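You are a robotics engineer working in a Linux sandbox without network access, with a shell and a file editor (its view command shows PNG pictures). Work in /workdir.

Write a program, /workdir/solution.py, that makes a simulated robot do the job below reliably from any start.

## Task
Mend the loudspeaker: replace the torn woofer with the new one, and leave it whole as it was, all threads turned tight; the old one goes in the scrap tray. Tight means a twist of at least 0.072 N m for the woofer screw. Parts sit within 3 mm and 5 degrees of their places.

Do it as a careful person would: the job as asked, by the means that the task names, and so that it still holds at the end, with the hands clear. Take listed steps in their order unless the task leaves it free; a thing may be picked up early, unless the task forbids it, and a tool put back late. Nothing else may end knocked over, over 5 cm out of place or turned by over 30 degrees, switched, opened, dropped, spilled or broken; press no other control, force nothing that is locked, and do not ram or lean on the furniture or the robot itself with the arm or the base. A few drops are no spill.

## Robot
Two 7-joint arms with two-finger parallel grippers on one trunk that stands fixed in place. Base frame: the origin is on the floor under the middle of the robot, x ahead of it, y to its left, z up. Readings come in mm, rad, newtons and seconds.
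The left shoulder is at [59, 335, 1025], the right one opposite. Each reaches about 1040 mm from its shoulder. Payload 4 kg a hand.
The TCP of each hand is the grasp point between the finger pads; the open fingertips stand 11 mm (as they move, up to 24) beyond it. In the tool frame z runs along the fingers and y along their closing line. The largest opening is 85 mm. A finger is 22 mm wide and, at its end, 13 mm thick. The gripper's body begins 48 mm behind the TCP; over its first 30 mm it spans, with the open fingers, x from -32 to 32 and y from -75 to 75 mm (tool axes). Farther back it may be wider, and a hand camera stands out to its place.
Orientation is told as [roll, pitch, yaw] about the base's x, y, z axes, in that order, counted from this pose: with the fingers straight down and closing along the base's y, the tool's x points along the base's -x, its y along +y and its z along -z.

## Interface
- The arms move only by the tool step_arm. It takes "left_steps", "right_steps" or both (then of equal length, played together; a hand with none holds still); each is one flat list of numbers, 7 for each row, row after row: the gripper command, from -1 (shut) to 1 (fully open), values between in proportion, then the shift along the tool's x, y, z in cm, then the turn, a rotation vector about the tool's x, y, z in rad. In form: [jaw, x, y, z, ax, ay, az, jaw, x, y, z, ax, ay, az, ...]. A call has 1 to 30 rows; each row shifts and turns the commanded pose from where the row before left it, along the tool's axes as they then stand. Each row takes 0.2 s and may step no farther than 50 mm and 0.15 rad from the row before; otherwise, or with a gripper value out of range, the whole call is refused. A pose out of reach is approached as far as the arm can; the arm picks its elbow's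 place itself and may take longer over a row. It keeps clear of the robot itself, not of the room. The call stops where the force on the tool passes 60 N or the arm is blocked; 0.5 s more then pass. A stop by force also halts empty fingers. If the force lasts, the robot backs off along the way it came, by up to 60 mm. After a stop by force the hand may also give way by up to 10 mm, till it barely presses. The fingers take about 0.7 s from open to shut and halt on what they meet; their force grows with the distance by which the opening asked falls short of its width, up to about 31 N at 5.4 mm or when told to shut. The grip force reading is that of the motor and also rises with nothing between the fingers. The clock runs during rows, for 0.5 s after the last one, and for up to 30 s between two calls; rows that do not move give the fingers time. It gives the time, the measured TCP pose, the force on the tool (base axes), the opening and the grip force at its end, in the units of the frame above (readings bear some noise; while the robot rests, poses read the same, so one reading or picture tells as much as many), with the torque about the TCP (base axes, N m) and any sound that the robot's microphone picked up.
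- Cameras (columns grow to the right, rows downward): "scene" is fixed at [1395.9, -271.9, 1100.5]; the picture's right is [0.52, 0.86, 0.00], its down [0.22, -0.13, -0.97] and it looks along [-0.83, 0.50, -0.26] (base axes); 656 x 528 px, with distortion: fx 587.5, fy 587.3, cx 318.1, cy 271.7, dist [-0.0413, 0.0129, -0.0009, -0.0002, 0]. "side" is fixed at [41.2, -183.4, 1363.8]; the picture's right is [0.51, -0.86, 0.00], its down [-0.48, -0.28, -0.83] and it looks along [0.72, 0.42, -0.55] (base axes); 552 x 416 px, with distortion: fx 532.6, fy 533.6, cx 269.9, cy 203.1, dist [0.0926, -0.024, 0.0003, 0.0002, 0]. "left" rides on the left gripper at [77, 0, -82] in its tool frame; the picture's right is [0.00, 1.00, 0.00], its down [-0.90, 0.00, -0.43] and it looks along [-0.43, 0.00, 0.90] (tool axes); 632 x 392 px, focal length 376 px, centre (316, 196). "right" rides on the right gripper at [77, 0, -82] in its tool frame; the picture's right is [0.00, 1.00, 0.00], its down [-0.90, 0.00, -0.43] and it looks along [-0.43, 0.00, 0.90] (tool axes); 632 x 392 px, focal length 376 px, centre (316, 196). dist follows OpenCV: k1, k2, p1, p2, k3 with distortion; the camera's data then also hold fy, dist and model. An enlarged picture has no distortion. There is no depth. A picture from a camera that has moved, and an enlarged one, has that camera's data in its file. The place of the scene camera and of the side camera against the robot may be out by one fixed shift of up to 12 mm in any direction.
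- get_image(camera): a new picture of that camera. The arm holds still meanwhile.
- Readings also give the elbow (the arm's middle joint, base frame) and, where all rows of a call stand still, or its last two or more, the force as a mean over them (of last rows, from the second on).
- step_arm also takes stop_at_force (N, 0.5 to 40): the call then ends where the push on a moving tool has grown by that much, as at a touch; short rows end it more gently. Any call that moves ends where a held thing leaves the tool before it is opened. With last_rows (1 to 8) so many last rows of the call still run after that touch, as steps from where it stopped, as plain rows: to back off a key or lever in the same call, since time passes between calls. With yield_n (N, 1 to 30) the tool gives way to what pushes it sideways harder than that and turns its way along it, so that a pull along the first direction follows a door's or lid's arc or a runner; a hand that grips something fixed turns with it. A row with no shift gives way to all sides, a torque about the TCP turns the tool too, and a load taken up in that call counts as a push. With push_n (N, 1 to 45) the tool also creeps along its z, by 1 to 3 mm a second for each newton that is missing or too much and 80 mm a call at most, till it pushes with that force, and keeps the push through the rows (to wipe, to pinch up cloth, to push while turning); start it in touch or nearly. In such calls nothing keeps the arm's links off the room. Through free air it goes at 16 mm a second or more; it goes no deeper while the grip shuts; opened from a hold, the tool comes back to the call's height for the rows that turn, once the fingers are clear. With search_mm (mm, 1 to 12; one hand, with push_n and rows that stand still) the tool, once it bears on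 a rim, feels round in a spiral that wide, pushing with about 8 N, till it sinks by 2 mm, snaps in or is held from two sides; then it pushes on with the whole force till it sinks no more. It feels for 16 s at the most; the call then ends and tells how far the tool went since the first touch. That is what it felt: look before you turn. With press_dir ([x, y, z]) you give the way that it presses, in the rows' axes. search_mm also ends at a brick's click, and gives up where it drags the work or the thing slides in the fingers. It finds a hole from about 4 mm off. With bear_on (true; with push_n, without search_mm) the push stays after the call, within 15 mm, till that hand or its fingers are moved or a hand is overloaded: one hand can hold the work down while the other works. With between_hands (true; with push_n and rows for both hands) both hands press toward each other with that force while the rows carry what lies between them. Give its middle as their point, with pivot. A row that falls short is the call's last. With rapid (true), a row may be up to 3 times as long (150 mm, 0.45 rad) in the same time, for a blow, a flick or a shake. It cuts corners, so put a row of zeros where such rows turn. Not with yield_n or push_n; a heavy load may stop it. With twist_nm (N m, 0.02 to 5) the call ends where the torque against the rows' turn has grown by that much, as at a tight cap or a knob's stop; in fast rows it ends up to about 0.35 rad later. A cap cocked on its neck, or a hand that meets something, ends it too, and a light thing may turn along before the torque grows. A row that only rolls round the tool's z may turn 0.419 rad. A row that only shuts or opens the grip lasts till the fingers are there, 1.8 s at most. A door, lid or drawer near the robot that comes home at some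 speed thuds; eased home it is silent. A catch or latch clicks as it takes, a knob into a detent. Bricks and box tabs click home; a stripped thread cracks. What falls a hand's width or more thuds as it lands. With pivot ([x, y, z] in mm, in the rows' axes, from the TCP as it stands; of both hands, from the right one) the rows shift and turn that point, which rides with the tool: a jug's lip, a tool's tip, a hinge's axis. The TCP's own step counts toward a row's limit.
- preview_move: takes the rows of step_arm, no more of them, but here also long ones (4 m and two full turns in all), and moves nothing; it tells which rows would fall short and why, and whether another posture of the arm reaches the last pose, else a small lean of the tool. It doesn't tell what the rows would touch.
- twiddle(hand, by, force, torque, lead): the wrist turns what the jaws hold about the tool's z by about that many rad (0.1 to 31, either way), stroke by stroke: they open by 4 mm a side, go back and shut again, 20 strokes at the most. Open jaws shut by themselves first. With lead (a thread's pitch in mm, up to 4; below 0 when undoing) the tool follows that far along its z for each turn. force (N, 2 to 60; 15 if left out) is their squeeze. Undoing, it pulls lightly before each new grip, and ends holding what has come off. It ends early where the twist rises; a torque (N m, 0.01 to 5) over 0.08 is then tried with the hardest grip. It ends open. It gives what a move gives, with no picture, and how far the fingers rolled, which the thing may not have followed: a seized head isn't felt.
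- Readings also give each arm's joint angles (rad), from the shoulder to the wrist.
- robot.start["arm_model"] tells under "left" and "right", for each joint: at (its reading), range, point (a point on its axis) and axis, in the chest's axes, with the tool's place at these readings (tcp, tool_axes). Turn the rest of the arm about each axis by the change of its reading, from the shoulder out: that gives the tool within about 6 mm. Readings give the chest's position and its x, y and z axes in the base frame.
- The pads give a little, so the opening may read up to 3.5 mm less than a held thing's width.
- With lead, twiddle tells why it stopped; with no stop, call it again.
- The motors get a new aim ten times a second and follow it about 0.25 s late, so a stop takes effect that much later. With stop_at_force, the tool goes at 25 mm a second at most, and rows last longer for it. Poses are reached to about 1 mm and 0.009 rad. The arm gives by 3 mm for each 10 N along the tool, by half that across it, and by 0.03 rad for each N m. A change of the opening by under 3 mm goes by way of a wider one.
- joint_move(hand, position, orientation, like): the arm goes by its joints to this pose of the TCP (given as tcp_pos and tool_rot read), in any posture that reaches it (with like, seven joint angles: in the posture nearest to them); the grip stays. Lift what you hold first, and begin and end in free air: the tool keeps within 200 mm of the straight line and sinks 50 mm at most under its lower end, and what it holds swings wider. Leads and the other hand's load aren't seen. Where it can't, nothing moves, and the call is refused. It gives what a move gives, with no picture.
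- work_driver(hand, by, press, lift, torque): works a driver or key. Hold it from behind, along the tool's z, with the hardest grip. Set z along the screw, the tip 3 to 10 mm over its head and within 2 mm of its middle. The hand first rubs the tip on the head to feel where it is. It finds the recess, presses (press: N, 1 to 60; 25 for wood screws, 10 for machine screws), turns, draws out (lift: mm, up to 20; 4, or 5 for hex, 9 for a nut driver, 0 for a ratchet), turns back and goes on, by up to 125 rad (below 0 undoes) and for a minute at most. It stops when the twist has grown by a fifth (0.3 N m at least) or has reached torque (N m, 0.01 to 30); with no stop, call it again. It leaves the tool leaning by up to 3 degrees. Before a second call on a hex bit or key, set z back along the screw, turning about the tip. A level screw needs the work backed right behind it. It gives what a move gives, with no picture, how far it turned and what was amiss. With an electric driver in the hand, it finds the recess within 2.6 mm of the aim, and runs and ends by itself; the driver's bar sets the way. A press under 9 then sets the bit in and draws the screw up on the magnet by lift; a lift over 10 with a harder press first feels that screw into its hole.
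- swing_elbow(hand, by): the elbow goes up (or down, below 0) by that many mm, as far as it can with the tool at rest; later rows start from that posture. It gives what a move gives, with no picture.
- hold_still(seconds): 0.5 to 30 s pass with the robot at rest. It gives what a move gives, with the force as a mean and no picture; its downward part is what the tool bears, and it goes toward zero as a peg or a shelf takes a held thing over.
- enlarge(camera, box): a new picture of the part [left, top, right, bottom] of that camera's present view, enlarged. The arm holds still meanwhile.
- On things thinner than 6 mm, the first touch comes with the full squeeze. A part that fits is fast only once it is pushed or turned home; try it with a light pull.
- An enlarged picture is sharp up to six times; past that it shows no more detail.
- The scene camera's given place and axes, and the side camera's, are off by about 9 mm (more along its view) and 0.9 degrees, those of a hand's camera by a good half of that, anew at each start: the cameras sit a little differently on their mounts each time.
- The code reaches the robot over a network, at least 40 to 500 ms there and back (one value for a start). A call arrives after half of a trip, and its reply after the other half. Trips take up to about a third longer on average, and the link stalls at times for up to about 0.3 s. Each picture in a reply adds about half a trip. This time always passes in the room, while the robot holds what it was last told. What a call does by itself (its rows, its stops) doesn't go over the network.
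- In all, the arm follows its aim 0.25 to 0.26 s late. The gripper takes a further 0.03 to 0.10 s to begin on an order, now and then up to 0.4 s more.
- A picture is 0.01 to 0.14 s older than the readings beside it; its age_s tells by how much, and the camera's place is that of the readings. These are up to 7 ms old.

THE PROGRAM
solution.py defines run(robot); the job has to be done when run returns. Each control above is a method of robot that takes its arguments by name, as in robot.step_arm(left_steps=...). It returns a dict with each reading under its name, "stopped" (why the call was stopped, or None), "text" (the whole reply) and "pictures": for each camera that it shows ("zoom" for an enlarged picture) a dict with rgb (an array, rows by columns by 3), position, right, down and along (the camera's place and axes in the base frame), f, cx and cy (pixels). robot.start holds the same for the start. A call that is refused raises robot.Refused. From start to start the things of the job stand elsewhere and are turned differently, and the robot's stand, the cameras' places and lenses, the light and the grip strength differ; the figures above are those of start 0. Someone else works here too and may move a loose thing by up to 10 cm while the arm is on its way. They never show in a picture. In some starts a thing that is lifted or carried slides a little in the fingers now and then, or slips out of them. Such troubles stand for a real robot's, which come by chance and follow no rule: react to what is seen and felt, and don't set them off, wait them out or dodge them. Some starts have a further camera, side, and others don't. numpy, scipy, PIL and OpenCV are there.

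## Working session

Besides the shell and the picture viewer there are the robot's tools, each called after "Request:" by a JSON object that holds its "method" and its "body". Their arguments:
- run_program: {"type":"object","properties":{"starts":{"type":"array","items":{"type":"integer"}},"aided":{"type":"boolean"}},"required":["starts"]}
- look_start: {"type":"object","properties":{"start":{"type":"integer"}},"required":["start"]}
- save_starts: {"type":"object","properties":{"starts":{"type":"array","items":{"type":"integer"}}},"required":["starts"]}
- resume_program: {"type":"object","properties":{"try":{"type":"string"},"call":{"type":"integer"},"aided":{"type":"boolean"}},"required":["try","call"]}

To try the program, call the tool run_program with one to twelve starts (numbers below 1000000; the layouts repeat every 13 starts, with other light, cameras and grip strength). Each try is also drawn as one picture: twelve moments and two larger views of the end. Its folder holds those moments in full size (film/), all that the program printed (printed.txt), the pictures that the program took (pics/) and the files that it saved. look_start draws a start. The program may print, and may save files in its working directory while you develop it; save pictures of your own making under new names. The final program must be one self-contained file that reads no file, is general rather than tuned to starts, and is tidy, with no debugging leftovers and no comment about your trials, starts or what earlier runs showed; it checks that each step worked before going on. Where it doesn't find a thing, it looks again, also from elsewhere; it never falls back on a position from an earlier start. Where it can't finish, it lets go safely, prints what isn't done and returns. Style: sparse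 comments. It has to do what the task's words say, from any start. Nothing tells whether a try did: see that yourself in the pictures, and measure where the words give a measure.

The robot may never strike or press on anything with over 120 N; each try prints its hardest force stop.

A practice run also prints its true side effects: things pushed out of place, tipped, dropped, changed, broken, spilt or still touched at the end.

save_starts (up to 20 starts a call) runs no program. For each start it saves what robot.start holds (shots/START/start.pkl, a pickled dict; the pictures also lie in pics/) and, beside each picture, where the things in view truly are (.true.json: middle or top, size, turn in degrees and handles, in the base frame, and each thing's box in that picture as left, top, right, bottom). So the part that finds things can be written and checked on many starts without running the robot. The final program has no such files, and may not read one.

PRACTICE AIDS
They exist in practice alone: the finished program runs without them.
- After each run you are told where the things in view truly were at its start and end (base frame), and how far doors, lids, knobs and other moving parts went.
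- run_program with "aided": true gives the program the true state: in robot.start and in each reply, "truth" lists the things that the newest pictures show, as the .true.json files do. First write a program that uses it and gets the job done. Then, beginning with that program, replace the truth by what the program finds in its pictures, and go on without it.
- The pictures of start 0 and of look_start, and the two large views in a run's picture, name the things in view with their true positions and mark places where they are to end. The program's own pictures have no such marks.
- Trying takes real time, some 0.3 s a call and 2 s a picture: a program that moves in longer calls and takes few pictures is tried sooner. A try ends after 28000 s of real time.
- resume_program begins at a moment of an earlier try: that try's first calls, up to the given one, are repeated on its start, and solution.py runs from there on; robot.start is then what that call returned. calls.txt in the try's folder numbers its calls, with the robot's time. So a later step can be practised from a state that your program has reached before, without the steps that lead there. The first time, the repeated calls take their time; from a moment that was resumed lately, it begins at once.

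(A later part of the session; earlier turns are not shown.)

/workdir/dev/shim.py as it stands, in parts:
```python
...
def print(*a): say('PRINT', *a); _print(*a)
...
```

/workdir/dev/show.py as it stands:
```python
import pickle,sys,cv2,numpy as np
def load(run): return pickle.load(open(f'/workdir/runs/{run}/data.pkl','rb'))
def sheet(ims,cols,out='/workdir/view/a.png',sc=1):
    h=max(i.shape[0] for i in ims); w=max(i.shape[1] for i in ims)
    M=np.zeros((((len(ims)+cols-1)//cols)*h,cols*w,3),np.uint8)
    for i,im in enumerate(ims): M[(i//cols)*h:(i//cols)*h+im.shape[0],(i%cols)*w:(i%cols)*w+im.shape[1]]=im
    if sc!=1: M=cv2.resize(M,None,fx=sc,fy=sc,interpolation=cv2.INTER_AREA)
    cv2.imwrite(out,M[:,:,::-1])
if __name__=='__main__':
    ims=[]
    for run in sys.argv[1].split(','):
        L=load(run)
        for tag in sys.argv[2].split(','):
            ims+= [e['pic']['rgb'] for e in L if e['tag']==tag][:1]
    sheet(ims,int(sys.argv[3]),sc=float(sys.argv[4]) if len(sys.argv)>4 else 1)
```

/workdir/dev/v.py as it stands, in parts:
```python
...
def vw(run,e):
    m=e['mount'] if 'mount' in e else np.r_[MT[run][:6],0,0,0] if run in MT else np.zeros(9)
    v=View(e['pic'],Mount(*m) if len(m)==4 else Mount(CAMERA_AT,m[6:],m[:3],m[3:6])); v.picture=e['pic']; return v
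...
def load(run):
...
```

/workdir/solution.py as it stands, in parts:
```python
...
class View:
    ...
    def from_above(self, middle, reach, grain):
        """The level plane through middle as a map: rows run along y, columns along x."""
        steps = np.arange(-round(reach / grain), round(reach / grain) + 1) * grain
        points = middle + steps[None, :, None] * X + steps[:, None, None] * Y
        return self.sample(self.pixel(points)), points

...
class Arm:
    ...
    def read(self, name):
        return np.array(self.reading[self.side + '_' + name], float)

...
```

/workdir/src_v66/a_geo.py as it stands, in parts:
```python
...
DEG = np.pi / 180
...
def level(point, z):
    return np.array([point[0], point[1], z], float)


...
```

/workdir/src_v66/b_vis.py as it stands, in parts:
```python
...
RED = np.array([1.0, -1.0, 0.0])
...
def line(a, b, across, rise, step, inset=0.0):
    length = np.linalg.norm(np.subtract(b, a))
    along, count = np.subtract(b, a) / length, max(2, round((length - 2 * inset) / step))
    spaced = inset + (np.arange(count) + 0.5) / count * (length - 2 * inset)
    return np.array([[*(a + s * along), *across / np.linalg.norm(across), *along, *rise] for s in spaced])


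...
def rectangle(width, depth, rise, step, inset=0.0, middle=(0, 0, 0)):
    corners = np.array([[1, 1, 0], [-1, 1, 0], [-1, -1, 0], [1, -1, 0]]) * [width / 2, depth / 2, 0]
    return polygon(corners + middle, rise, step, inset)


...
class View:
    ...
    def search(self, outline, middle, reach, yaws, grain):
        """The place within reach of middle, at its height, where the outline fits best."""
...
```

Request:
{"method": "run_program", "body": {"starts": [243,244,245,246,247,248,249,250,251,252,253,254]}}

```text
start 243: the program ran to its end; ended at 760 s after 407 calls; force stops 0; side effects: none; picture: runs/067_start243/film.png
truly, at the start (base frame, mm): spare loudspeaker middle [640.0, 227.0, 806.0], turned -5.0 degrees; new woofer middle [401.0, 87.0, 773.0], turned 69.0 degrees; woofer screw middle [594.0, 151.0, 867.0], turned -5.0 degrees; woofer screw middle [601.0, 229.0, 867.0], turned -5.0 degrees; woofer screw middle [679.0, 222.0, 867.0], turned -5.0 degrees; torn woofer middle [637.0, 187.0, 853.0], turned -5.0 degrees; scrap tray top [835.0, 125.0, 744.0], turned 0.0 degrees; electric cross screwdriver middle [346.0, 206.0, 899.0], turned -1.0 degrees; cross screwdriver middle [429.0, 204.0, 841.0], turned -1.0 degrees; way bar (green end pushed in: it drives in; red: o middle [345.0, 211.0, 848.0], slid to -5.0 (shut -5.0, open 5.0); electric cross screwdriver shaft middle [345.0, 205.0, 795.0], turned to -0.0 degrees (shut 0.0, open 360.0); tool block middle [388.0, 204.0, 775.0], turned -1.0 degrees; leaflet middle [672.0, 508.0, 873.0], turned 11.0 degrees
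truly, at the end (base frame, mm): spare loudspeaker middle [639.0, 226.0, 806.0], turned -6.0 degrees; new woofer middle [635.0, 187.0, 853.0], turned 85.0 degrees; woofer screw middle [592.0, 152.0, 867.0], turned -116.0 degrees; woofer screw middle [600.0, 229.0, 867.0], turned -123.0 degrees; woofer screw middle [670.0, 144.0, 867.0], turned 0.0 degrees; woofer screw middle [678.0, 222.0, 867.0], turned -157.0 degrees; torn woofer middle [817.0, 129.0, 777.0], turned -5.0 degrees; scrap tray top [835.0, 125.0, 744.0], turned 0.0 degrees; electric cross screwdriver middle [347.0, 206.0, 899.0], turned 0.0 degrees; way bar (green end pushed in: it drives in; red: o middle [346.0, 211.0, 848.0], slid to -5.0 (shut -5.0, open 5.0); cross screwdriver middle [429.0, 204.0, 841.0], turned -1.0 degrees; electric cross screwdriver shaft middle [345.0, 206.0, 795.0], turned to 7365.7 degrees (shut 0.0, open 360.0); tool block middle [387.0, 205.0, 775.0], turned -1.0 degrees
truly, parts that move: way bar (green end pushed in: it drives in; red: o slides from -5 (shut) to 5 (open) mm: -5 at the start, -5 to 5 on the way, -5 at the end; electric cross screwdriver shaft turns from 0 (shut) to 360 (open) degrees: -0 at the start, -0 to 16980.4 on the way, 7365.7 at the end
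done: the new woofer is in, its screws are tight and the torn one is in the scrap tray

start 244: the program ran to its end; ended at 801 s after 398 calls; force stops 0; side effects: none; picture: runs/067_start244/film.png
truly, at the start (base frame, mm): spare loudspeaker middle [634.0, 25.0, 806.0], turned 10.0 degrees; new woofer middle [376.0, -28.0, 773.0], turned -70.0 degrees; woofer screw middle [610.0, -60.0, 867.0], turned 10.0 degrees; woofer screw middle [596.0, 17.0, 867.0], turned 10.0 degrees; woofer screw middle [687.0, -46.0, 867.0], turned 10.0 degrees; woofer screw middle [673.0, 31.0, 867.0], turned 10.0 degrees; torn woofer middle [641.0, -15.0, 853.0], turned 10.0 degrees; scrap tray top [835.0, -25.0, 744.0], turned 0.0 degrees; electric cross screwdriver middle [379.0, 178.0, 899.0], turned -16.0 degrees; cross screwdriver middle [459.0, 154.0, 841.0], turned -16.0 degrees; way bar (green end pushed in: it drives in; red: o middle [380.0, 183.0, 848.0], slid to -5.0 (shut -5.0, open 5.0); electric cross screwdriver shaft middle [379.0, 178.0, 795.0], turned to -0.0 degrees (shut 0.0, open 360.0); tool block middle [419.0, 166.0, 775.0], turned -16.0 degrees
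truly, at the end (base frame, mm): spare loudspeaker middle [633.0, 24.0, 806.0], turned 10.0 degrees; new woofer middle [640.0, -15.0, 853.0], turned -80.0 degrees; woofer screw middle [608.0, -60.0, 867.0], turned -34.0 degrees; woofer screw middle [595.0, 17.0, 867.0], turned 63.0 degrees; woofer screw middle [685.0, -47.0, 867.0], turned 97.0 degrees; woofer screw middle [672.0, 30.0, 867.0], turned 2.0 degrees; torn woofer middle [819.0, -19.0, 777.0], turned 17.0 degrees; scrap tray top [835.0, -25.0, 744.0], turned 0.0 degrees; electric cross screwdriver middle [379.0, 179.0, 899.0], turned -16.0 degrees; way bar (green end pushed in: it drives in; red: o middle [380.0, 183.0, 848.0], slid to -5.0 (shut -5.0, open 5.0); cross screwdriver middle [459.0, 155.0, 841.0], turned -16.0 degrees; electric cross screwdriver shaft middle [379.0, 178.0, 795.0], turned to 8612.9 degrees (shut 0.0, open 360.0); tool block middle [419.0, 166.0, 775.0], turned -16.0 degrees
truly, parts that move: way bar (green end pushed in: it drives in; red: o slides from -5 (shut) to 5 (open) mm: -5 at the start, -5 to 5 on the way, -5 at the end; electric cross screwdriver shaft turns from 0 (shut) to 360 (open) degrees: -0 at the start, -0.8 to 17783 on the way, 8612.9 at the end
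done: the new woofer is in, its screws are tight and the torn one is in the scrap tray

start 245: the program ran to its end; ended at 733 s after 390 calls; force stops 0; side effects: none; picture: runs/067_start245/film.png
truly, at the start (base frame, mm): spare loudspeaker middle [646.0, 46.0, 806.0], turned 6.0 degrees; new woofer middle [379.0, -31.0, 773.0], turned 40.0 degrees; woofer screw middle [615.0, -36.0, 867.0], turned 6.0 degrees; woofer screw middle [607.0, 41.0, 867.0], turned 6.0 degrees; woofer screw middle [693.0, -28.0, 867.0], turned 6.0 degrees; woofer screw middle [685.0, 49.0, 867.0], turned 6.0 degrees; torn woofer middle [650.0, 6.0, 853.0], turned 6.0 degrees; scrap tray top [835.0, 25.0, 744.0], turned 0.0 degrees; electric cross screwdriver middle [350.0, 110.0, 899.0], turned 25.0 degrees; cross screwdriver middle [426.0, 144.0, 841.0], turned 25.0 degrees; way bar (green end pushed in: it drives in; red: o middle [348.0, 114.0, 848.0], slid to -5.0 (shut -5.0, open 5.0); electric cross screwdriver shaft middle [351.0, 109.0, 795.0], turned to -0.0 degrees (shut 0.0, open 360.0); tool block middle [389.0, 127.0, 775.0], turned 25.0 degrees
truly, at the end (base frame, mm): spare loudspeaker middle [645.0, 46.0, 806.0], turned 6.0 degrees; new woofer middle [649.0, 6.0, 853.0], turned 6.0 degrees; woofer screw middle [614.0, -36.0, 867.0], turned 117.0 degrees; woofer screw middle [606.0, 41.0, 867.0], turned 62.0 degrees; woofer screw middle [692.0, -28.0, 867.0], turned 73.0 degrees; woofer screw middle [684.0, 49.0, 867.0], turned 163.0 degrees; torn woofer middle [819.0, 31.0, 777.0], turned 14.0 degrees; scrap tray top [835.0, 25.0, 744.0], turned 0.0 degrees; electric cross screwdriver middle [352.0, 110.0, 899.0], turned 25.0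 degrees; way bar (green end pushed in: it drives in; red: o middle [349.0, 115.0, 849.0], slid to -5.0 (shut -5.0, open 5.0); cross screwdriver middle [425.0, 146.0, 841.0], turned 24.0 degrees; electric cross screwdriver shaft middle [350.0, 110.0, 795.0], turned to 5155.2 degrees (shut 0.0, open 360.0); tool block middle [388.0, 128.0, 775.0], turned 24.0 degrees
truly, parts that move: way bar (green end pushed in: it drives in; red: o slides from -5 (shut) to 5 (open) mm: -5 at the start, -5 to 5 on the way, -5 at the end; electric cross screwdriver shaft turns from 0 (shut) to 360 (open) degrees: -0 at the start, -0.5 to 16388.3 on the way, 5155.2 at the end
done: the new woofer is in, its screws are tight and the torn one is in the scrap tray

start 246: the program ran to its end; ended at 663 s after 399 calls; force stops 0; side effects: none; picture: runs/067_start246/film.png
truly, at the start (base frame, mm): spare loudspeaker middle [646.0, 226.0, 806.0], turned -5.0 degrees; new woofer middle [409.0, 104.0, 773.0], turned -173.0 degrees; woofer screw middle [600.0, 150.0, 867.0], turned -5.0 degrees; woofer screw middle [607.0, 228.0, 867.0], turned -5.0 degrees; woofer screw middle [677.0, 143.0, 867.0], turned -5.0 degrees; woofer screw middle [684.0, 221.0, 867.0], turned -5.0 degrees; torn woofer middle [642.0, 186.0, 853.0], turned -5.0 degrees; scrap tray top [835.0, 125.0, 744.0], turned 0.0 degrees; cross screwdriver middle [434.0, 284.0, 841.0], turned 15.0 degrees; electric cross screwdriver middle [353.0, 263.0, 899.0], turned 15.0 degrees; leaflet middle [770.0, 472.0, 873.0], turned -3.0 degrees; way bar (green end pushed in: it drives in; red: o middle [352.0, 268.0, 848.0], slid to -5.0 (shut -5.0, open 5.0); tool block middle [394.0, 273.0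, 775.0], turned 15.0 degrees; electric cross screwdriver shaft middle [353.0, 262.0, 795.0], turned to -0.0 degrees (shut 0.0, open 360.0)
truly, at the end (base frame, mm): spare loudspeaker middle [645.0, 225.0, 806.0], turned -6.0 degrees; new woofer middle [640.0, 185.0, 853.0], turned 175.0 degrees; woofer screw middle [598.0, 150.0, 867.0], turned 74.0 degrees; woofer screw middle [606.0, 228.0, 867.0], turned -133.0 degrees; woofer screw middle [676.0, 142.0, 867.0], turned -114.0 degrees; woofer screw middle [683.0, 220.0, 867.0], turned -53.0 degrees; torn woofer middle [819.0, 130.0, 777.0], turned -6.0 degrees; scrap tray top [835.0, 125.0, 744.0], turned 0.0 degrees; electric cross screwdriver middle [356.0, 262.0, 899.0], turned 16.0 degrees; way bar (green end pushed in: it drives in; red: o middle [353.0, 267.0, 848.0], slid to -5.0 (shut -5.0, open 5.0); cross screwdriver middle [434.0, 284.0, 841.0], turned 15.0 degrees; electric cross screwdriver shaft middle [353.0, 262.0, 795.0], turned to 6994.0 degrees (shut 0.0, open 360.0); tool block middle [394.0, 273.0, 775.0], turned 15.0 degrees
truly, parts that move: way bar (green end pushed in: it drives in; red: o slides from -5 (shut) to 5 (open) mm: -5 at the start, -5 to 5 on the way, -5 at the end; electric cross screwdriver shaft turns from 0 (shut) to 360 (open) degrees: -0 at the start, -0.1 to 16086.1 on the way, 6994 at the end
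done: the new woofer is in, its screws are tight and the torn one is in the scrap tray

start 247: the program ran to its end; ended at 627 s after 382 calls; force stops 0; side effects: none; picture: runs/067_start247/film.png
truly, at the start (base frame, mm): spare loudspeaker middle [666.0, 184.0, 806.0], turned 2.0 degrees; new woofer middle [462.0, 99.0, 773.0], turned -99.0 degrees; woofer screw middle [630.0, 104.0, 867.0], turned 2.0 degrees; woofer screw middle [627.0, 182.0, 867.0], turned 2.0 degrees; woofer screw middle [708.0, 107.0, 867.0], turned 2.0 degrees; woofer screw middle [705.0, 185.0, 867.0], turned 2.0 degrees; torn woofer middle [667.0, 144.0, 853.0], turned 2.0 degrees; scrap tray top [885.0, 125.0, 744.0], turned 0.0 degrees; electric cross screwdriver middle [426.0, 289.0, 899.0], turned -8.0 degrees; cross screwdriver middle [509.0, 276.0, 841.0], turned -8.0 degrees; way bar (green end pushed in: it drives in; red: o middle [427.0, 293.0, 848.0], slid to -5.0 (shut -5.0, open 5.0); electric cross screwdriver shaft middle [426.0, 288.0, 795.0], turned to -0.0 degrees (shut 0.0, open 360.0); tool block middle [468.0, 282.0, 775.0], turned -8.0 degrees
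truly, at the end (base frame, mm): spare loudspeaker middle [665.0, 184.0, 806.0], turned 1.0 degrees; new woofer middle [666.0, 144.0, 853.0], turned -89.0 degrees; woofer screw middle [627.0, 104.0, 867.0], turned -105.0 degrees; woofer screw middle [626.0, 182.0, 867.0], turned -12.0 degrees; woofer screw middle [705.0, 105.0, 867.0], turned 27.0 degrees; woofer screw middle [704.0, 183.0, 867.0], turned 96.0 degrees; torn woofer middle [867.0, 127.0, 777.0], turned 4.0 degrees; scrap tray top [885.0, 125.0, 744.0], turned 0.0 degrees; electric cross screwdriver middle [428.0, 290.0, 899.0], turned -8.0 degrees; way bar (green end pushed in: it drives in; red: o middle [428.0, 294.0, 848.0], slid to -5.0 (shut -5.0, open 5.0); cross screwdriver middle [509.0, 278.0, 841.0], turned -8.0 degrees; electric cross screwdriver shaft middle [427.0, 289.0, 795.0], turned to 6188.4 degrees (shut 0.0, open 360.0); tool block middle [468.0, 282.0, 775.0], turned -8.0 degrees; leaflet middle [777.0, 476.0, 873.0], turned 5.0 degrees
truly, parts that move: way bar (green end pushed in: it drives in; red: o slides from -5 (shut) to 5 (open) mm: -5 at the start, -5 to 5 on the way, -5 at the end; electric cross screwdriver shaft turns from 0 (shut) to 360 (open) degrees: -0 at the start, -0 to 15548.7 on the way, 6188.4 at the end
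done: the new woofer is in, its screws are tight and the torn one is in the scrap tray

start 248: the program ran to its end; ended at 840 s after 401 calls; force stops 0; side effects: none; picture: runs/067_start248/film.png
truly, at the start (base frame, mm): spare loudspeaker middle [634.0, 93.0, 806.0], turned 2.0 degrees; new woofer middle [437.0, -4.0, 773.0], turned 90.0 degrees; woofer screw middle [597.0, 13.0, 867.0], turned 2.0 degrees; woofer screw middle [595.0, 91.0, 867.0], turned 2.0 degrees; woofer screw middle [675.0, 15.0, 867.0], turned 2.0 degrees; woofer screw middle [673.0, 93.0, 867.0], turned 2.0 degrees; torn woofer middle [635.0, 53.0, 853.0], turned 2.0 degrees; scrap tray top [835.0, 25.0, 744.0], turned 0.0 degrees; cross screwdriver middle [445.0, 238.0, 841.0], turned 5.0 degrees; electric cross screwdriver middle [362.0, 232.0, 899.0], turned 5.0 degrees; way bar (green end pushed in: it drives in; red: o middle [361.0, 237.0, 848.0], slid to -5.0 (shut -5.0, open 5.0); electric cross screwdriver shaft middle [362.0, 231.0, 795.0], turned to -0.0 degrees (shut 0.0, open 360.0); tool block middle [404.0, 235.0, 775.0], turned 5.0 degrees; leaflet middle [816.0, 370.0, 873.0], turned -6.0 degrees
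truly, at the end (base frame, mm): spare loudspeaker middle [633.0, 93.0, 806.0], turned 1.0 degrees; new woofer middle [634.0, 53.0, 853.0], turned 91.0 degrees; woofer screw middle [596.0, 13.0, 867.0], turned -71.0 degrees; woofer screw middle [594.0, 91.0, 867.0], turned -78.0 degrees; woofer screw middle [674.0, 15.0, 867.0], turned 77.0 degrees; woofer screw middle [672.0, 93.0, 867.0], turned 119.0 degrees; torn woofer middle [818.0, 30.0, 777.0], turned 6.0 degrees; scrap tray top [835.0, 25.0, 744.0], turned 0.0 degrees; electric cross screwdriver middle [364.0, 236.0, 899.0], turned 6.0 degrees; way bar (green end pushed in: it drives in; red: o middle [363.0, 239.0, 848.0], slid to -5.0 (shut -5.0, open 5.0); cross screwdriver middle [445.0, 239.0, 841.0], turned 4.0 degrees; electric cross screwdriver shaft middle [362.0, 233.0, 795.0], turned to 9380.8 degrees (shut 0.0, open 360.0); tool block middle [404.0, 235.0, 775.0], turned 4.0 degrees
truly, parts that move: way bar (green end pushed in: it drives in; red: o slides from -5 (shut) to 5 (open) mm: -5 at the start, -5 to 5 on the way, -5 at the end; electric cross screwdriver shaft turns from 0 (shut) to 360 (open) degrees: -0 at the start, -0 to 18467.7 on the way, 9380.8 at the end
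done: the new woofer is in, its screws are tight and the torn one is in the scrap tray

start 249: the program ran to its end; ended at 715 s after 384 calls; force stops 0; side effects: none; picture: runs/067_start249/film.png
truly, at the start (base frame, mm): spare loudspeaker middle [627.0, 62.0, 806.0], turned 3.0 degrees; new woofer middle [450.0, 13.0, 773.0], turned 150.0 degrees; woofer screw middle [593.0, -19.0, 867.0], turned 3.0 degrees; woofer screw middle [589.0, 58.0, 867.0], turned 3.0 degrees; woofer screw middle [671.0, -15.0, 867.0], turned 3.0 degrees; woofer screw middle [666.0, 63.0, 867.0], turned 3.0 degrees; torn woofer middle [630.0, 22.0, 853.0], turned 3.0 degrees; scrap tray top [835.0, 25.0, 744.0], turned 0.0 degrees; electric cross screwdriver middle [353.0, 166.0, 899.0], turned 34.0 degrees; cross screwdriver middle [423.0, 211.0, 841.0], turned 34.0 degrees; way bar (green end pushed in: it drives in; red: o middle [350.0, 169.0, 848.0], slid to -5.0 (shut -5.0, open 5.0); electric cross screwdriver shaft middle [353.0, 165.0, 795.0], turned to -0.0 degrees (shut 0.0, open 360.0); tool block middle [388.0, 188.0, 775.0], turned 34.0 degrees
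truly, at the end (base frame, mm): spare loudspeaker middle [627.0, 62.0, 806.0], turned 3.0 degrees; new woofer middle [630.0, 22.0, 853.0], turned -177.0 degrees; woofer screw middle [593.0, -19.0, 867.0], turned -99.0 degrees; woofer screw middle [588.0, 59.0, 867.0], turned -82.0 degrees; woofer screw middle [670.0, -15.0, 867.0], turned 65.0 degrees; woofer screw middle [666.0, 63.0, 867.0], turned -78.0 degrees; torn woofer middle [819.0, 30.0, 777.0], turned 10.0 degrees; scrap tray top [835.0, 25.0, 744.0], turned 0.0 degrees; electric cross screwdriver middle [354.0, 165.0, 899.0], turned 34.0 degrees; way bar (green end pushed in: it drives in; red: o middle [351.0, 169.0, 849.0], slid to -5.0 (shut -5.0, open 5.0); cross screwdriver middle [422.0, 211.0, 841.0], turned 34.0 degrees; electric cross screwdriver shaft middle [353.0, 165.0, 795.0], turned to 7465.4 degrees (shut 0.0, open 360.0); tool block middle [388.0, 188.0, 775.0], turned 34.0 degrees
truly, parts that move: way bar (green end pushed in: it drives in; red: o slides from -5 (shut) to 5 (open) mm: -5 at the start, -5 to 5 on the way, -5 at the end; electric cross screwdriver shaft turns from 0 (shut) to 360 (open) degrees: -0 at the start, -0 to 16741.2 on the way, 7465.4 at the end
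done: the new woofer is in, its screws are tight and the torn one is in the scrap tray

start 250: the program ran to its end; ended at 651 s after 386 calls; force stops 0; side effects: none; picture: runs/067_start250/film.png
truly, at the start (base frame, mm): spare loudspeaker middle [682.0, 142.0, 806.0], turned 0.0 degrees; new woofer middle [503.0, 65.0, 773.0], turned -152.0 degrees; woofer screw middle [643.0, 63.0, 867.0], turned 0.0 degrees; woofer screw middle [643.0, 141.0, 867.0], turned 0.0 degrees; woofer screw middle [721.0, 63.0, 867.0], turned 0.0 degrees; woofer screw middle [721.0, 141.0, 867.0], turned 0.0 degrees; torn woofer middle [682.0, 102.0, 853.0], turned 0.0 degrees; scrap tray top [885.0, 75.0, 744.0], turned 0.0 degrees; electric cross screwdriver middle [439.0, 231.0, 899.0], turned 22.0 degrees; cross screwdriver middle [517.0, 261.0, 841.0], turned 22.0 degrees; way bar (green end pushed in: it drives in; red: o middle [438.0, 236.0, 848.0], slid to -5.0 (shut -5.0, open 5.0); electric cross screwdriver shaft middle [439.0, 231.0, 795.0], turned to -0.0 degrees (shut 0.0, open 360.0); tool block middle [479.0, 246.0, 775.0], turned 22.0 degrees
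truly, at the end (base frame, mm): spare loudspeaker middle [682.0, 142.0, 806.0], turned 0.0 degrees; new woofer middle [682.0, 102.0, 853.0], turned 180.0 degrees; woofer screw middle [643.0, 63.0, 867.0], turned 28.0 degrees; woofer screw middle [643.0, 141.0, 867.0], turned 5.0 degrees; woofer screw middle [721.0, 63.0, 867.0], turned 65.0 degrees; woofer screw middle [721.0, 141.0, 867.0], turned 53.0 degrees; torn woofer middle [868.0, 79.0, 777.0], turned 2.0 degrees; scrap tray top [885.0, 75.0, 744.0], turned 0.0 degrees; electric cross screwdriver middle [441.0, 233.0, 899.0], turned 21.0 degrees; way bar (green end pushed in: it drives in; red: o middle [439.0, 236.0, 848.0], slid to -5.0 (shut -5.0, open 5.0); cross screwdriver middle [517.0, 260.0, 841.0], turned 22.0 degrees; electric cross screwdriver shaft middle [440.0, 230.0, 795.0], turned to 7855.4 degrees (shut 0.0, open 360.0); tool block middle [479.0, 246.0, 775.0], turned 22.0 degrees
truly, parts that move: way bar (green end pushed in: it drives in; red: o slides from -5 (shut) to 5 (open) mm: -5 at the start, -5 to 5 on the way, -5 at the end; electric cross screwdriver shaft turns from 0 (shut) to 360 (open) degrees: -0 at the start, -0 to 17099.6 on the way, 7855.4 at the end
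done: the new woofer is in, its screws are tight and the torn one is in the scrap tray

start 251: the program ran to its end; ended at 614 s after 370 calls; force stops 0; side effects: none; picture: runs/067_start251/film.png
truly, at the start (base frame, mm): spare loudspeaker middle [633.0, 41.0, 806.0], turned -10.0 degrees; new woofer middle [409.0, -37.0, 773.0], turned -136.0 degrees; woofer screw middle [581.0, -30.0, 867.0], turned -10.0 degrees; woofer screw middle [594.0, 47.0, 867.0], turned -10.0 degrees; woofer screw middle [658.0, -43.0, 867.0], turned -10.0 degrees; woofer screw middle [671.0, 34.0, 867.0], turned -10.0 degrees; torn woofer middle [626.0, 2.0, 853.0], turned -10.0 degrees; scrap tray top [835.0, -25.0, 744.0], turned 0.0 degrees; electric cross screwdriver middle [380.0, 166.0, 899.0], turned -2.0 degrees; cross screwdriver middle [463.0, 161.0, 841.0], turned -2.0 degrees; way bar (green end pushed in: it drives in; red: o middle [380.0, 170.0, 848.0], slid to -5.0 (shut -5.0, open 5.0); tool block middle [422.0, 163.0, 775.0], turned -2.0 degrees
truly, at the end (base frame, mm): spare loudspeaker middle [632.0, 41.0, 806.0], turned -10.0 degrees; new woofer middle [625.0, 2.0, 853.0], turned -100.0 degrees; woofer screw middle [580.0, -30.0, 867.0], turned 115.0 degrees; woofer screw middle [593.0, 47.0, 867.0], turned 159.0 degrees; woofer screw middle [656.0, -44.0, 867.0], turned -136.0 degrees; woofer screw middle [670.0, 33.0, 867.0], turned 55.0 degrees; torn woofer middle [820.0, -19.0, 777.0], turned -5.0 degrees; scrap tray top [835.0, -25.0, 744.0], turned 0.0 degrees; electric cross screwdriver middle [382.0, 168.0, 899.0], turned -2.0 degrees; way bar (green end pushed in: it drives in; red: o middle [381.0, 172.0,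 848.0], slid to -5.0 (shut -5.0, open 5.0); cross screwdriver middle [463.0, 162.0, 841.0], turned -3.0 degrees; electric cross screwdriver shaft middle [379.0, 167.0, 795.0], turned to 7231.7 degrees (shut 0.0, open 360.0); tool block middle [422.0, 164.0, 775.0], turned -3.0 degrees
truly, parts that move: way bar (green end pushed in: it drives in; red: o slides from -5 (shut) to 5 (open) mm: -5 at the start, -5 to 5 on the way, -5 at the end; electric cross screwdriver shaft turns from 0 (shut) to 360 (open) degrees: -0 at the start, -0 to 16343.6 on the way, 7231.7 at the end
done: the new woofer is in, its screws are tight and the torn one is in the scrap tray

start 252: the program ran to its end; ended at 666 s after 366 calls; force stops 0; side effects: none; picture: runs/067_start252/film.png
truly, at the start (base frame, mm): spare loudspeaker middle [568.0, -24.0, 806.0], turned -2.0 degrees; new woofer middle [325.0, -67.0, 773.0], turned -56.0 degrees; woofer screw middle [526.0, -102.0, 867.0], turned -2.0 degrees; woofer screw middle [528.0, -24.0, 867.0], turned -2.0 degrees; woofer screw middle [604.0, -105.0, 867.0], turned -2.0 degrees; woofer screw middle [606.0, -27.0, 867.0], turned -2.0 degrees; torn woofer middle [566.0, -64.0, 853.0], turned -2.0 degrees; scrap tray top [785.0, -75.0, 744.0], turned 0.0 degrees; cross screwdriver middle [379.0, 96.0, 841.0], turned -22.0 degrees; electric cross screwdriver middle [302.0, 128.0, 899.0], turned -22.0 degrees; way bar (green end pushed in: it drives in; red: o middle [304.0, 133.0, 848.0], slid to -5.0 (shut -5.0, open 5.0); electric cross screwdriver shaft middle [302.0, 128.0, 795.0], turned to -0.0 degrees (shut 0.0, open 360.0); tool block middle [341.0, 112.0, 775.0], turned -22.0 degrees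; leaflet middle [692.0, 236.0, 873.0], turned -7.0 degrees
truly, at the end (base frame, mm): spare loudspeaker middle [566.0, -25.0, 806.0], turned -2.0 degrees; new woofer middle [565.0, -65.0, 853.0], turned -92.0 degrees; woofer screw middle [524.0, -102.0, 867.0], turned -140.0 degrees; woofer screw middle [527.0, -24.0, 867.0], turned -89.0 degrees; woofer screw middle [602.0, -105.0, 867.0], turned -33.0 degrees; woofer screw middle [605.0, -27.0, 867.0], turned 123.0 degrees; torn woofer middle [769.0, -66.0, 777.0], turned 7.0 degrees; scrap tray top [785.0, -75.0, 744.0], turned 0.0 degrees; electric cross screwdriver middle [304.0, 127.0, 899.0], turned -22.0 degrees; way bar (green end pushed in: it drives in; red: o middle [304.0, 132.0, 848.0], slid to -5.0 (shut -5.0, open 5.0); cross screwdriver middle [379.0, 96.0, 841.0], turned -22.0 degrees; electric cross screwdriver shaft middle [301.0, 127.0, 795.0], turned to 7853.6 degrees (shut 0.0, open 360.0); tool block middle [341.0, 112.0, 775.0], turned -22.0 degrees
truly, parts that move: way bar (green end pushed in: it drives in; red: o slides from -5 (shut) to 5 (open) mm: -5 at the start, -5 to 5 on the way, -5 at the end; electric cross screwdriver shaft turns from 0 (shut) to 360 (open) degrees: -0 at the start, -0 to 17157.6 on the way, 7853.6 at the end
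done: the new woofer is in, its screws are tight and the torn one is in the scrap tray

start 253: the program ran to its end; ended at 665 s after 416 calls; force stops 0; side effects: none; picture: runs/067_start253/film.png
truly, at the start (base frame, mm): spare loudspeaker middle [639.0, 80.0, 806.0], turned 0.0 degrees; new woofer middle [441.0, 21.0, 773.0], turned -177.0 degrees; woofer screw middle [600.0, 1.0, 867.0], turned 0.0 degrees; woofer screw middle [600.0, 79.0, 867.0], turned 0.0 degrees; woofer screw middle [678.0, 1.0, 867.0], turned 0.0 degrees; woofer screw middle [678.0, 79.0, 867.0], turned 0.0 degrees; torn woofer middle [639.0, 40.0, 853.0], turned 0.0 degrees; scrap tray top [835.0, 25.0, 744.0], turned 0.0 degrees; electric cross screwdriver middle [379.0, 214.0, 899.0], turned -16.0 degrees; cross screwdriver middle [459.0, 191.0, 841.0], turned -16.0 degrees; way bar (green end pushed in: it drives in; red: o middle [380.0, 219.0, 848.0], slid to -5.0 (shut -5.0, open 5.0); tool block middle [419.0, 202.0, 775.0], turned -16.0 degrees; leaflet middle [731.0, 419.0, 873.0], turned -9.0 degrees
truly, at the end (base frame, mm): spare loudspeaker middle [638.0, 80.0, 806.0], turned 0.0 degrees; new woofer middle [639.0, 41.0, 853.0], turned 180.0 degrees; woofer screw middle [599.0, 1.0, 867.0], turned 110.0 degrees; woofer screw middle [599.0, 79.0, 867.0], turned 47.0 degrees; woofer screw middle [677.0, 1.0, 867.0], turned -51.0 degrees; woofer screw middle [677.0, 79.0, 867.0], turned -176.0 degrees; torn woofer middle [820.0, 31.0, 777.0], turned 5.0 degrees; scrap tray top [835.0, 25.0, 744.0], turned 0.0 degrees; electric cross screwdriver middle [380.0, 215.0, 899.0], turned -15.0 degrees; way bar (green end pushed in: it drives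 in; red: o middle [381.0, 220.0, 848.0], slid to -5.0 (shut -5.0, open 5.0); cross screwdriver middle [459.0, 190.0, 841.0], turned -16.0 degrees; electric cross screwdriver shaft middle [379.0, 214.0, 795.0], turned to 6862.9 degrees (shut 0.0, open 360.0); tool block middle [419.0, 202.0, 775.0], turned -16.0 degrees
truly, parts that move: way bar (green end pushed in: it drives in; red: o slides from -5 (shut) to 5 (open) mm: -5 at the start, -5 to 5 on the way, -5 at the end; electric cross screwdriver shaft turns from 0 (shut) to 360 (open) degrees: -0 at the start, -0.3 to 16135.5 on the way, 6862.9 at the end
done: the new woofer is in, its screws are tight and the torn one is in the scrap tray

start 254: the program ran to its end; ended at 604 s after 368 calls; force stops 0; side effects: none; picture: runs/067_start254/film.png
truly, at the start (base frame, mm): spare loudspeaker middle [628.0, 111.0, 806.0], turned -5.0 degrees; new woofer middle [397.0, 51.0, 773.0], turned -85.0 degrees; woofer screw middle [583.0, 35.0, 867.0], turned -5.0 degrees; woofer screw middle [589.0, 113.0, 867.0], turned -5.0 degrees; woofer screw middle [660.0, 29.0, 867.0], turned -5.0 degrees; woofer screw middle [667.0, 107.0, 867.0], turned -5.0 degrees; torn woofer middle [625.0, 71.0, 853.0], turned -5.0 degrees; scrap tray top [835.0, 75.0, 744.0], turned 0.0 degrees; electric cross screwdriver middle [362.0, 248.0, 899.0], turned -14.0 degrees; cross screwdriver middle [443.0, 227.0, 841.0], turned -14.0 degrees; way bar (green end pushed in: it drives in; red: o middle [363.0, 252.0, 848.0], slid to -5.0 (shut -5.0, open 5.0); electric cross screwdriver shaft middle [362.0, 247.0, 795.0], turned to -0.0 degrees (shut 0.0, open 360.0); tool block middle [403.0, 237.0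, 775.0], turned -14.0 degrees
truly, at the end (base frame, mm): spare loudspeaker middle [627.0, 110.0, 806.0], turned -5.0 degrees; new woofer middle [622.0, 70.0, 853.0], turned -96.0 degrees; woofer screw middle [580.0, 35.0, 867.0], turned 174.0 degrees; woofer screw middle [588.0, 113.0, 867.0], turned 144.0 degrees; woofer screw middle [658.0, 28.0, 867.0], turned 135.0 degrees; woofer screw middle [665.0, 106.0, 867.0], turned -89.0 degrees; torn woofer middle [817.0, 79.0, 777.0], turned 1.0 degrees; scrap tray top [835.0, 75.0, 744.0], turned 0.0 degrees; electric cross screwdriver middle [363.0, 247.0, 899.0], turned -14.0 degrees; way bar (green end pushed in: it drives in; red: o middle [364.0, 252.0, 848.0], slid to -5.0 (shut -5.0, open 5.0); cross screwdriver middle [443.0, 227.0, 841.0], turned -14.0 degrees; electric cross screwdriver shaft middle [362.0, 247.0, 795.0], turned to 6026.6 degrees (shut 0.0, open 360.0); tool block middle [403.0, 237.0, 775.0], turned -14.0 degrees
truly, parts that move: way bar (green end pushed in: it drives in; red: o slides from -5 (shut) to 5 (open) mm: -5 at the start, -5 to 5 on the way, -5 at the end; electric cross screwdriver shaft turns from 0 (shut) to 360 (open) degrees: -0 at the start, -0.9 to 15248.5 on the way, 6026.6 at the end
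done: the new woofer is in, its screws are tight and the torn one is in the scrap tray
```

```bash
cd /workdir; cp solution.py dev/solution_v66_clean.py; python - <<'E'
import json,glob
f=sorted(glob.glob('shots/5000/pics/*true.json'))
for g in f:
    for t in json.load(open(g)) if isinstance(json.load(open(g)),list) else json.load(open(g)).get('things',[]):
        if 'driver' in t['name'] or 'bar' in t['name'] or 'block' in t['name'] or 'leaflet' in t['name'] or 'stand' in t['name']: print(g[-22:],t)
    break
E
python - <<'E'
exec(open('/workdir/dev/v.py').read())
from PIL import Image
ims=[]
for run,n,c in (('066_start231',383,(400,40)),('049_start143',365,(380,20))):
    e=[e for e in load(run) if e['n']==n][0]; v=vw(run,e)
    rgb,_=v.from_above(np.array([*c,761.0]),140,0.4); ims.append(np.uint8(np.nan_to_num(rgb)*1.6).clip(0,255)[::-1])
Image.fromarray(np.hstack(ims)).save('/workdir/view/drvfall2.png')
E
```

```text
ics/000_left.true.json {'name': 'electric cross screwdriver', 'centre': [376.0, 206.0, 899.0], 'size': [42.0, 42.0, 134.0], 'yaw': 26.0, 'tilt': 0, 'foot_top_z': [832.0, 966.0], 'box': [248, 42, 330, 136]}
ics/000_left.true.json {'name': 'cross screwdriver', 'centre': [451.0, 242.0, 841.0], 'size': [32.0, 28.0, 190.0], 'yaw': 26.0, 'tilt': 1, 'foot_top_z': [746.0, 936.0], 'box': [319, 136, 358, 199]}
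ics/000_left.true.json {'name': 'way bar (green end pushed in: it drives in; red: o', 'centre': [374.0, 210.0, 848.0], 'moves': 'slides', 'axis': [0.44, -0.9, 0.01], 'now': -5.0, 'shut_open': [-5.0, 5.0], 'box': [315, 52, 329, 66]}
ics/000_left.true.json {'name': 'electric cross screwdriver shaft', 'centre': [376.0, 205.0, 795.0], 'moves': 'turns', 'axis': [0.0, 0.01, 1.0], 'pivot': [376.0, 205.0, 746.0], 'now': -0.0, 'shut_open': [0.0, 360.0]}
ics/000_left.true.json {'name': 'tool block', 'centre': [414.0, 224.0, 775.0], 'size': [190.0, 70.0, 70.0], 'yaw': 26.0, 'tilt': 0, 'foot_top_z': [740.0, 810.0], 'box': [241, 0, 382, 178]}
```

View /workdir/view/drvfall2.png

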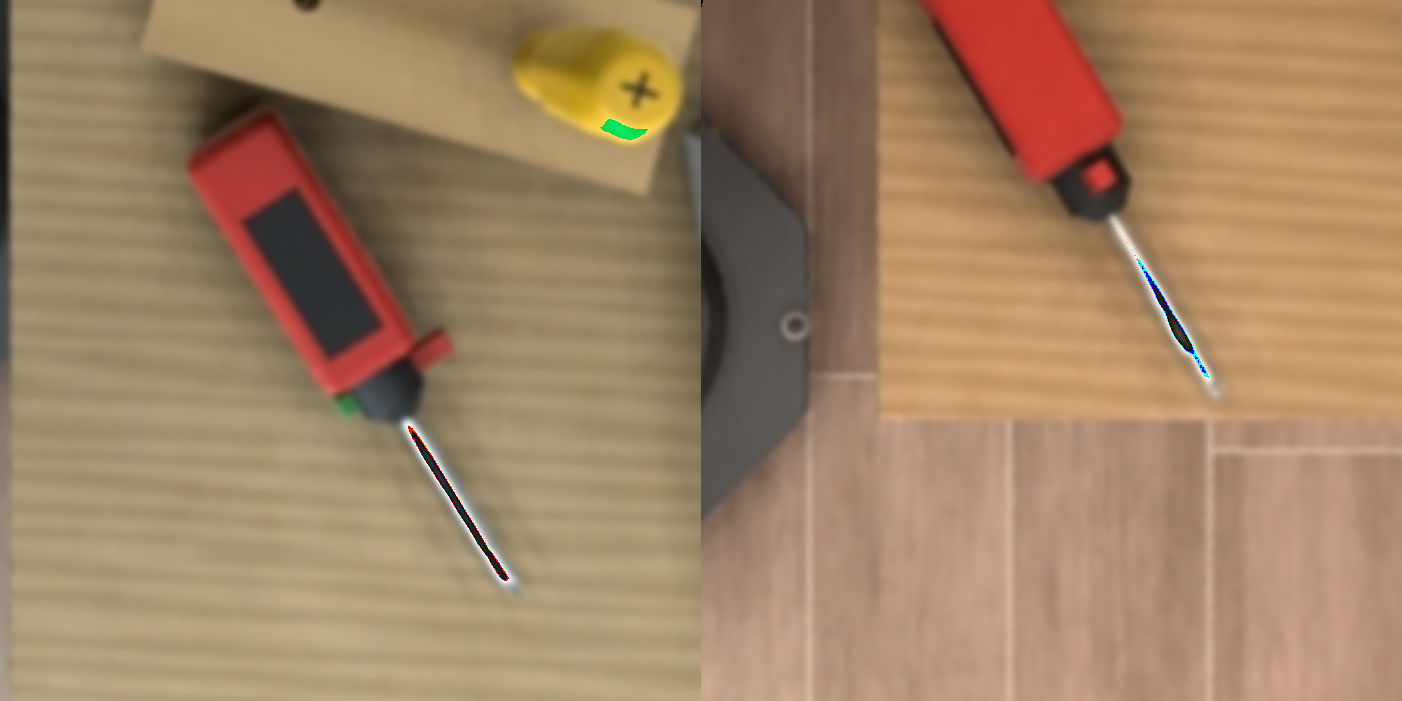

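```bash
cd /workdir; cat dev/sub.py; cat dev/x_lean.py | head -40; python - <<'E'
import pickle,numpy as np
s=pickle.load(open('/workdir/shots/5000/start.pkl','rb'))
for j in s['arm_model']['left']['joints'] if 'joints' in s['arm_model']['left'] else s['arm_model']['left']: print(j)
E
```

```text
def sub(f,a,b):
    f='/workdir/src/'+f+'.py'; s=open(f).read(); assert s.count(a)==1,(a,s.count(a)); open(f,'w').write(s.replace(a,b))

def _lean_test(j):
    hand = j.hand
    rng = np.random.default_rng(int(abs(j.robot.start['left_force'][0] * 100 + j.robot.start['left_joint angles'][0] * 1e4)))
    for corner in PARKING:
        say('#PLAN lean', corner)
        for k in range(3):
            tip = j.pick_screw(j.heads[corner])
            a = rng.uniform(0, 2 * np.pi); hole = j.cabinet.at(*corner, -2.5); R = hand.aim[1]
            j.feed(tip, hole - 3 * UP, R, 9, 1.5, 1.5, 5)
            hand.put(tip, hole + 0.7 * UP, R, 0.5)
            hand.go((hand.aim[0] + 2.5 * heading(a), None), step=2)
            j.release_screw()
            heads = j.see_heads(j.cabinet.at(*corner, LOOSE_HEAD))
            say('#DROP lean dir %.0f' % (a / DEG), 'upright' if heads else 'not seen')
            if not heads: break
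        else:
            j.park_screw(corner); continue
        j.find_cabinet(overhead=True)
        try:
            tip = j.take_leaning_screw(corner)
            j.stand_screw(tip, corner); say('#RESULT ok', corner)
        except Slipped as t:
            say('#RESULT slipped', corner, t); j.recover_screw(corner); say('#RESULT recovered')
    raise Trouble('end of test')
Job.take_out_screws = _lean_test
at
range
point
axis
slides
tcp
tool_axes
```

```bash
cd /workdir; python - <<'E'
exec(open('/workdir/dev/v.py').read())
from PIL import Image
BLUE=np.array([0,0,1.0])
LD=np.vstack([rectangle(108,42,-RED,4,6,(0,0,17)),*(line(2.9*s+84*X,2.9*s+156*X,s,-BLUE,4) for s in (Y,-Y))])
ims=[]
for run,n0 in (('066_start231',382),('049_start143',362)):
  for e in [e for e in load(run) if e['n']>n0 and e['kind']=='get_image']:
    v=vw(run,e); t=time.time(); mid=np.array([450,80,761.])
    ps=[v.search(LD,level(mid,z),260,np.arange(0,360,6)*DEG,2.5) for z in (761,891)]
    print(run,e['n'],[(p.origin.round(0).tolist(),round(p.yaw/DEG),round(p.support,2)) for p in ps],'%.1fs'%(time.time()-t))
E
```

```text
066_start231 383 [([379.0, 82.0, 761.0], 302, np.float64(0.82)), ([359.0, 120.0, 891.0], 304, np.float64(0.35))] 3.9s
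066_start231 385 [([379.0, 81.0, 761.0], 302, np.float64(0.95)), ([352.0, 84.0, 891.0], 305, np.float64(0.25))] 4.0s
066_start231 387 [([377.0, 80.0, 761.0], 303, np.float64(0.7)), ([329.0, 110.0, 891.0], 306, np.float64(0.24))] 4.3s
066_start231 389 [([379.0, 82.0, 761.0], 302, np.float64(0.4)), ([380.0, 113.0, 891.0], 305, np.float64(0.2))] 4.5s
066_start231 391 [([380.0, 82.0, 761.0], 302, np.float64(0.7)), ([369.0, 138.0, 891.0], 299, np.float64(0.21))] 4.0s
066_start231 393 [([379.0, 82.0, 761.0], 302, np.float64(0.34)), ([656.0, 165.0, 891.0], 24, np.float64(0.25))] 4.1s
066_start231 395 [([373.0, 78.0, 761.0], 305, np.float64(0.45)), ([328.0, 74.0, 891.0], 306, np.float64(0.27))] 3.5s
049_start143 363 [([363.0, 142.0, 761.0], 300, np.float64(0.93)), ([348.0, 164.0, 891.0], 304, np.float64(0.26))] 3.8s
049_start143 365 [([363.0, 141.0, 761.0], 301, np.float64(0.84)), ([350.0, 135.0, 891.0], 299, np.float64(0.24))] 4.1s
049_start143 367 [([363.0, 142.0, 761.0], 301, np.float64(0.98)), ([329.0, 162.0, 891.0], 298, np.float64(0.25))] 4.0s
049_start143 369 [([363.0, 143.0, 761.0], 301, np.float64(0.38)), ([684.0, 91.0, 891.0], 5, np.float64(0.26))] 4.3s
049_start143 371 [([363.0, 143.0, 761.0], 300, np.float64(0.8)), ([346.0, 201.0, 891.0], 302, np.float64(0.25))] 4.2s
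049_start143 373 [([363.0, 142.0, 761.0], 301, np.float64(0.22)), ([604.0, -175.0, 891.0], 322, np.float64(0.17))] 3.9s
049_start143 375 [([363.0, 141.0, 761.0], 301, np.float64(0.83)), ([325.0, 129.0, 891.0], 299, np.float64(0.28))] 3.7s
```

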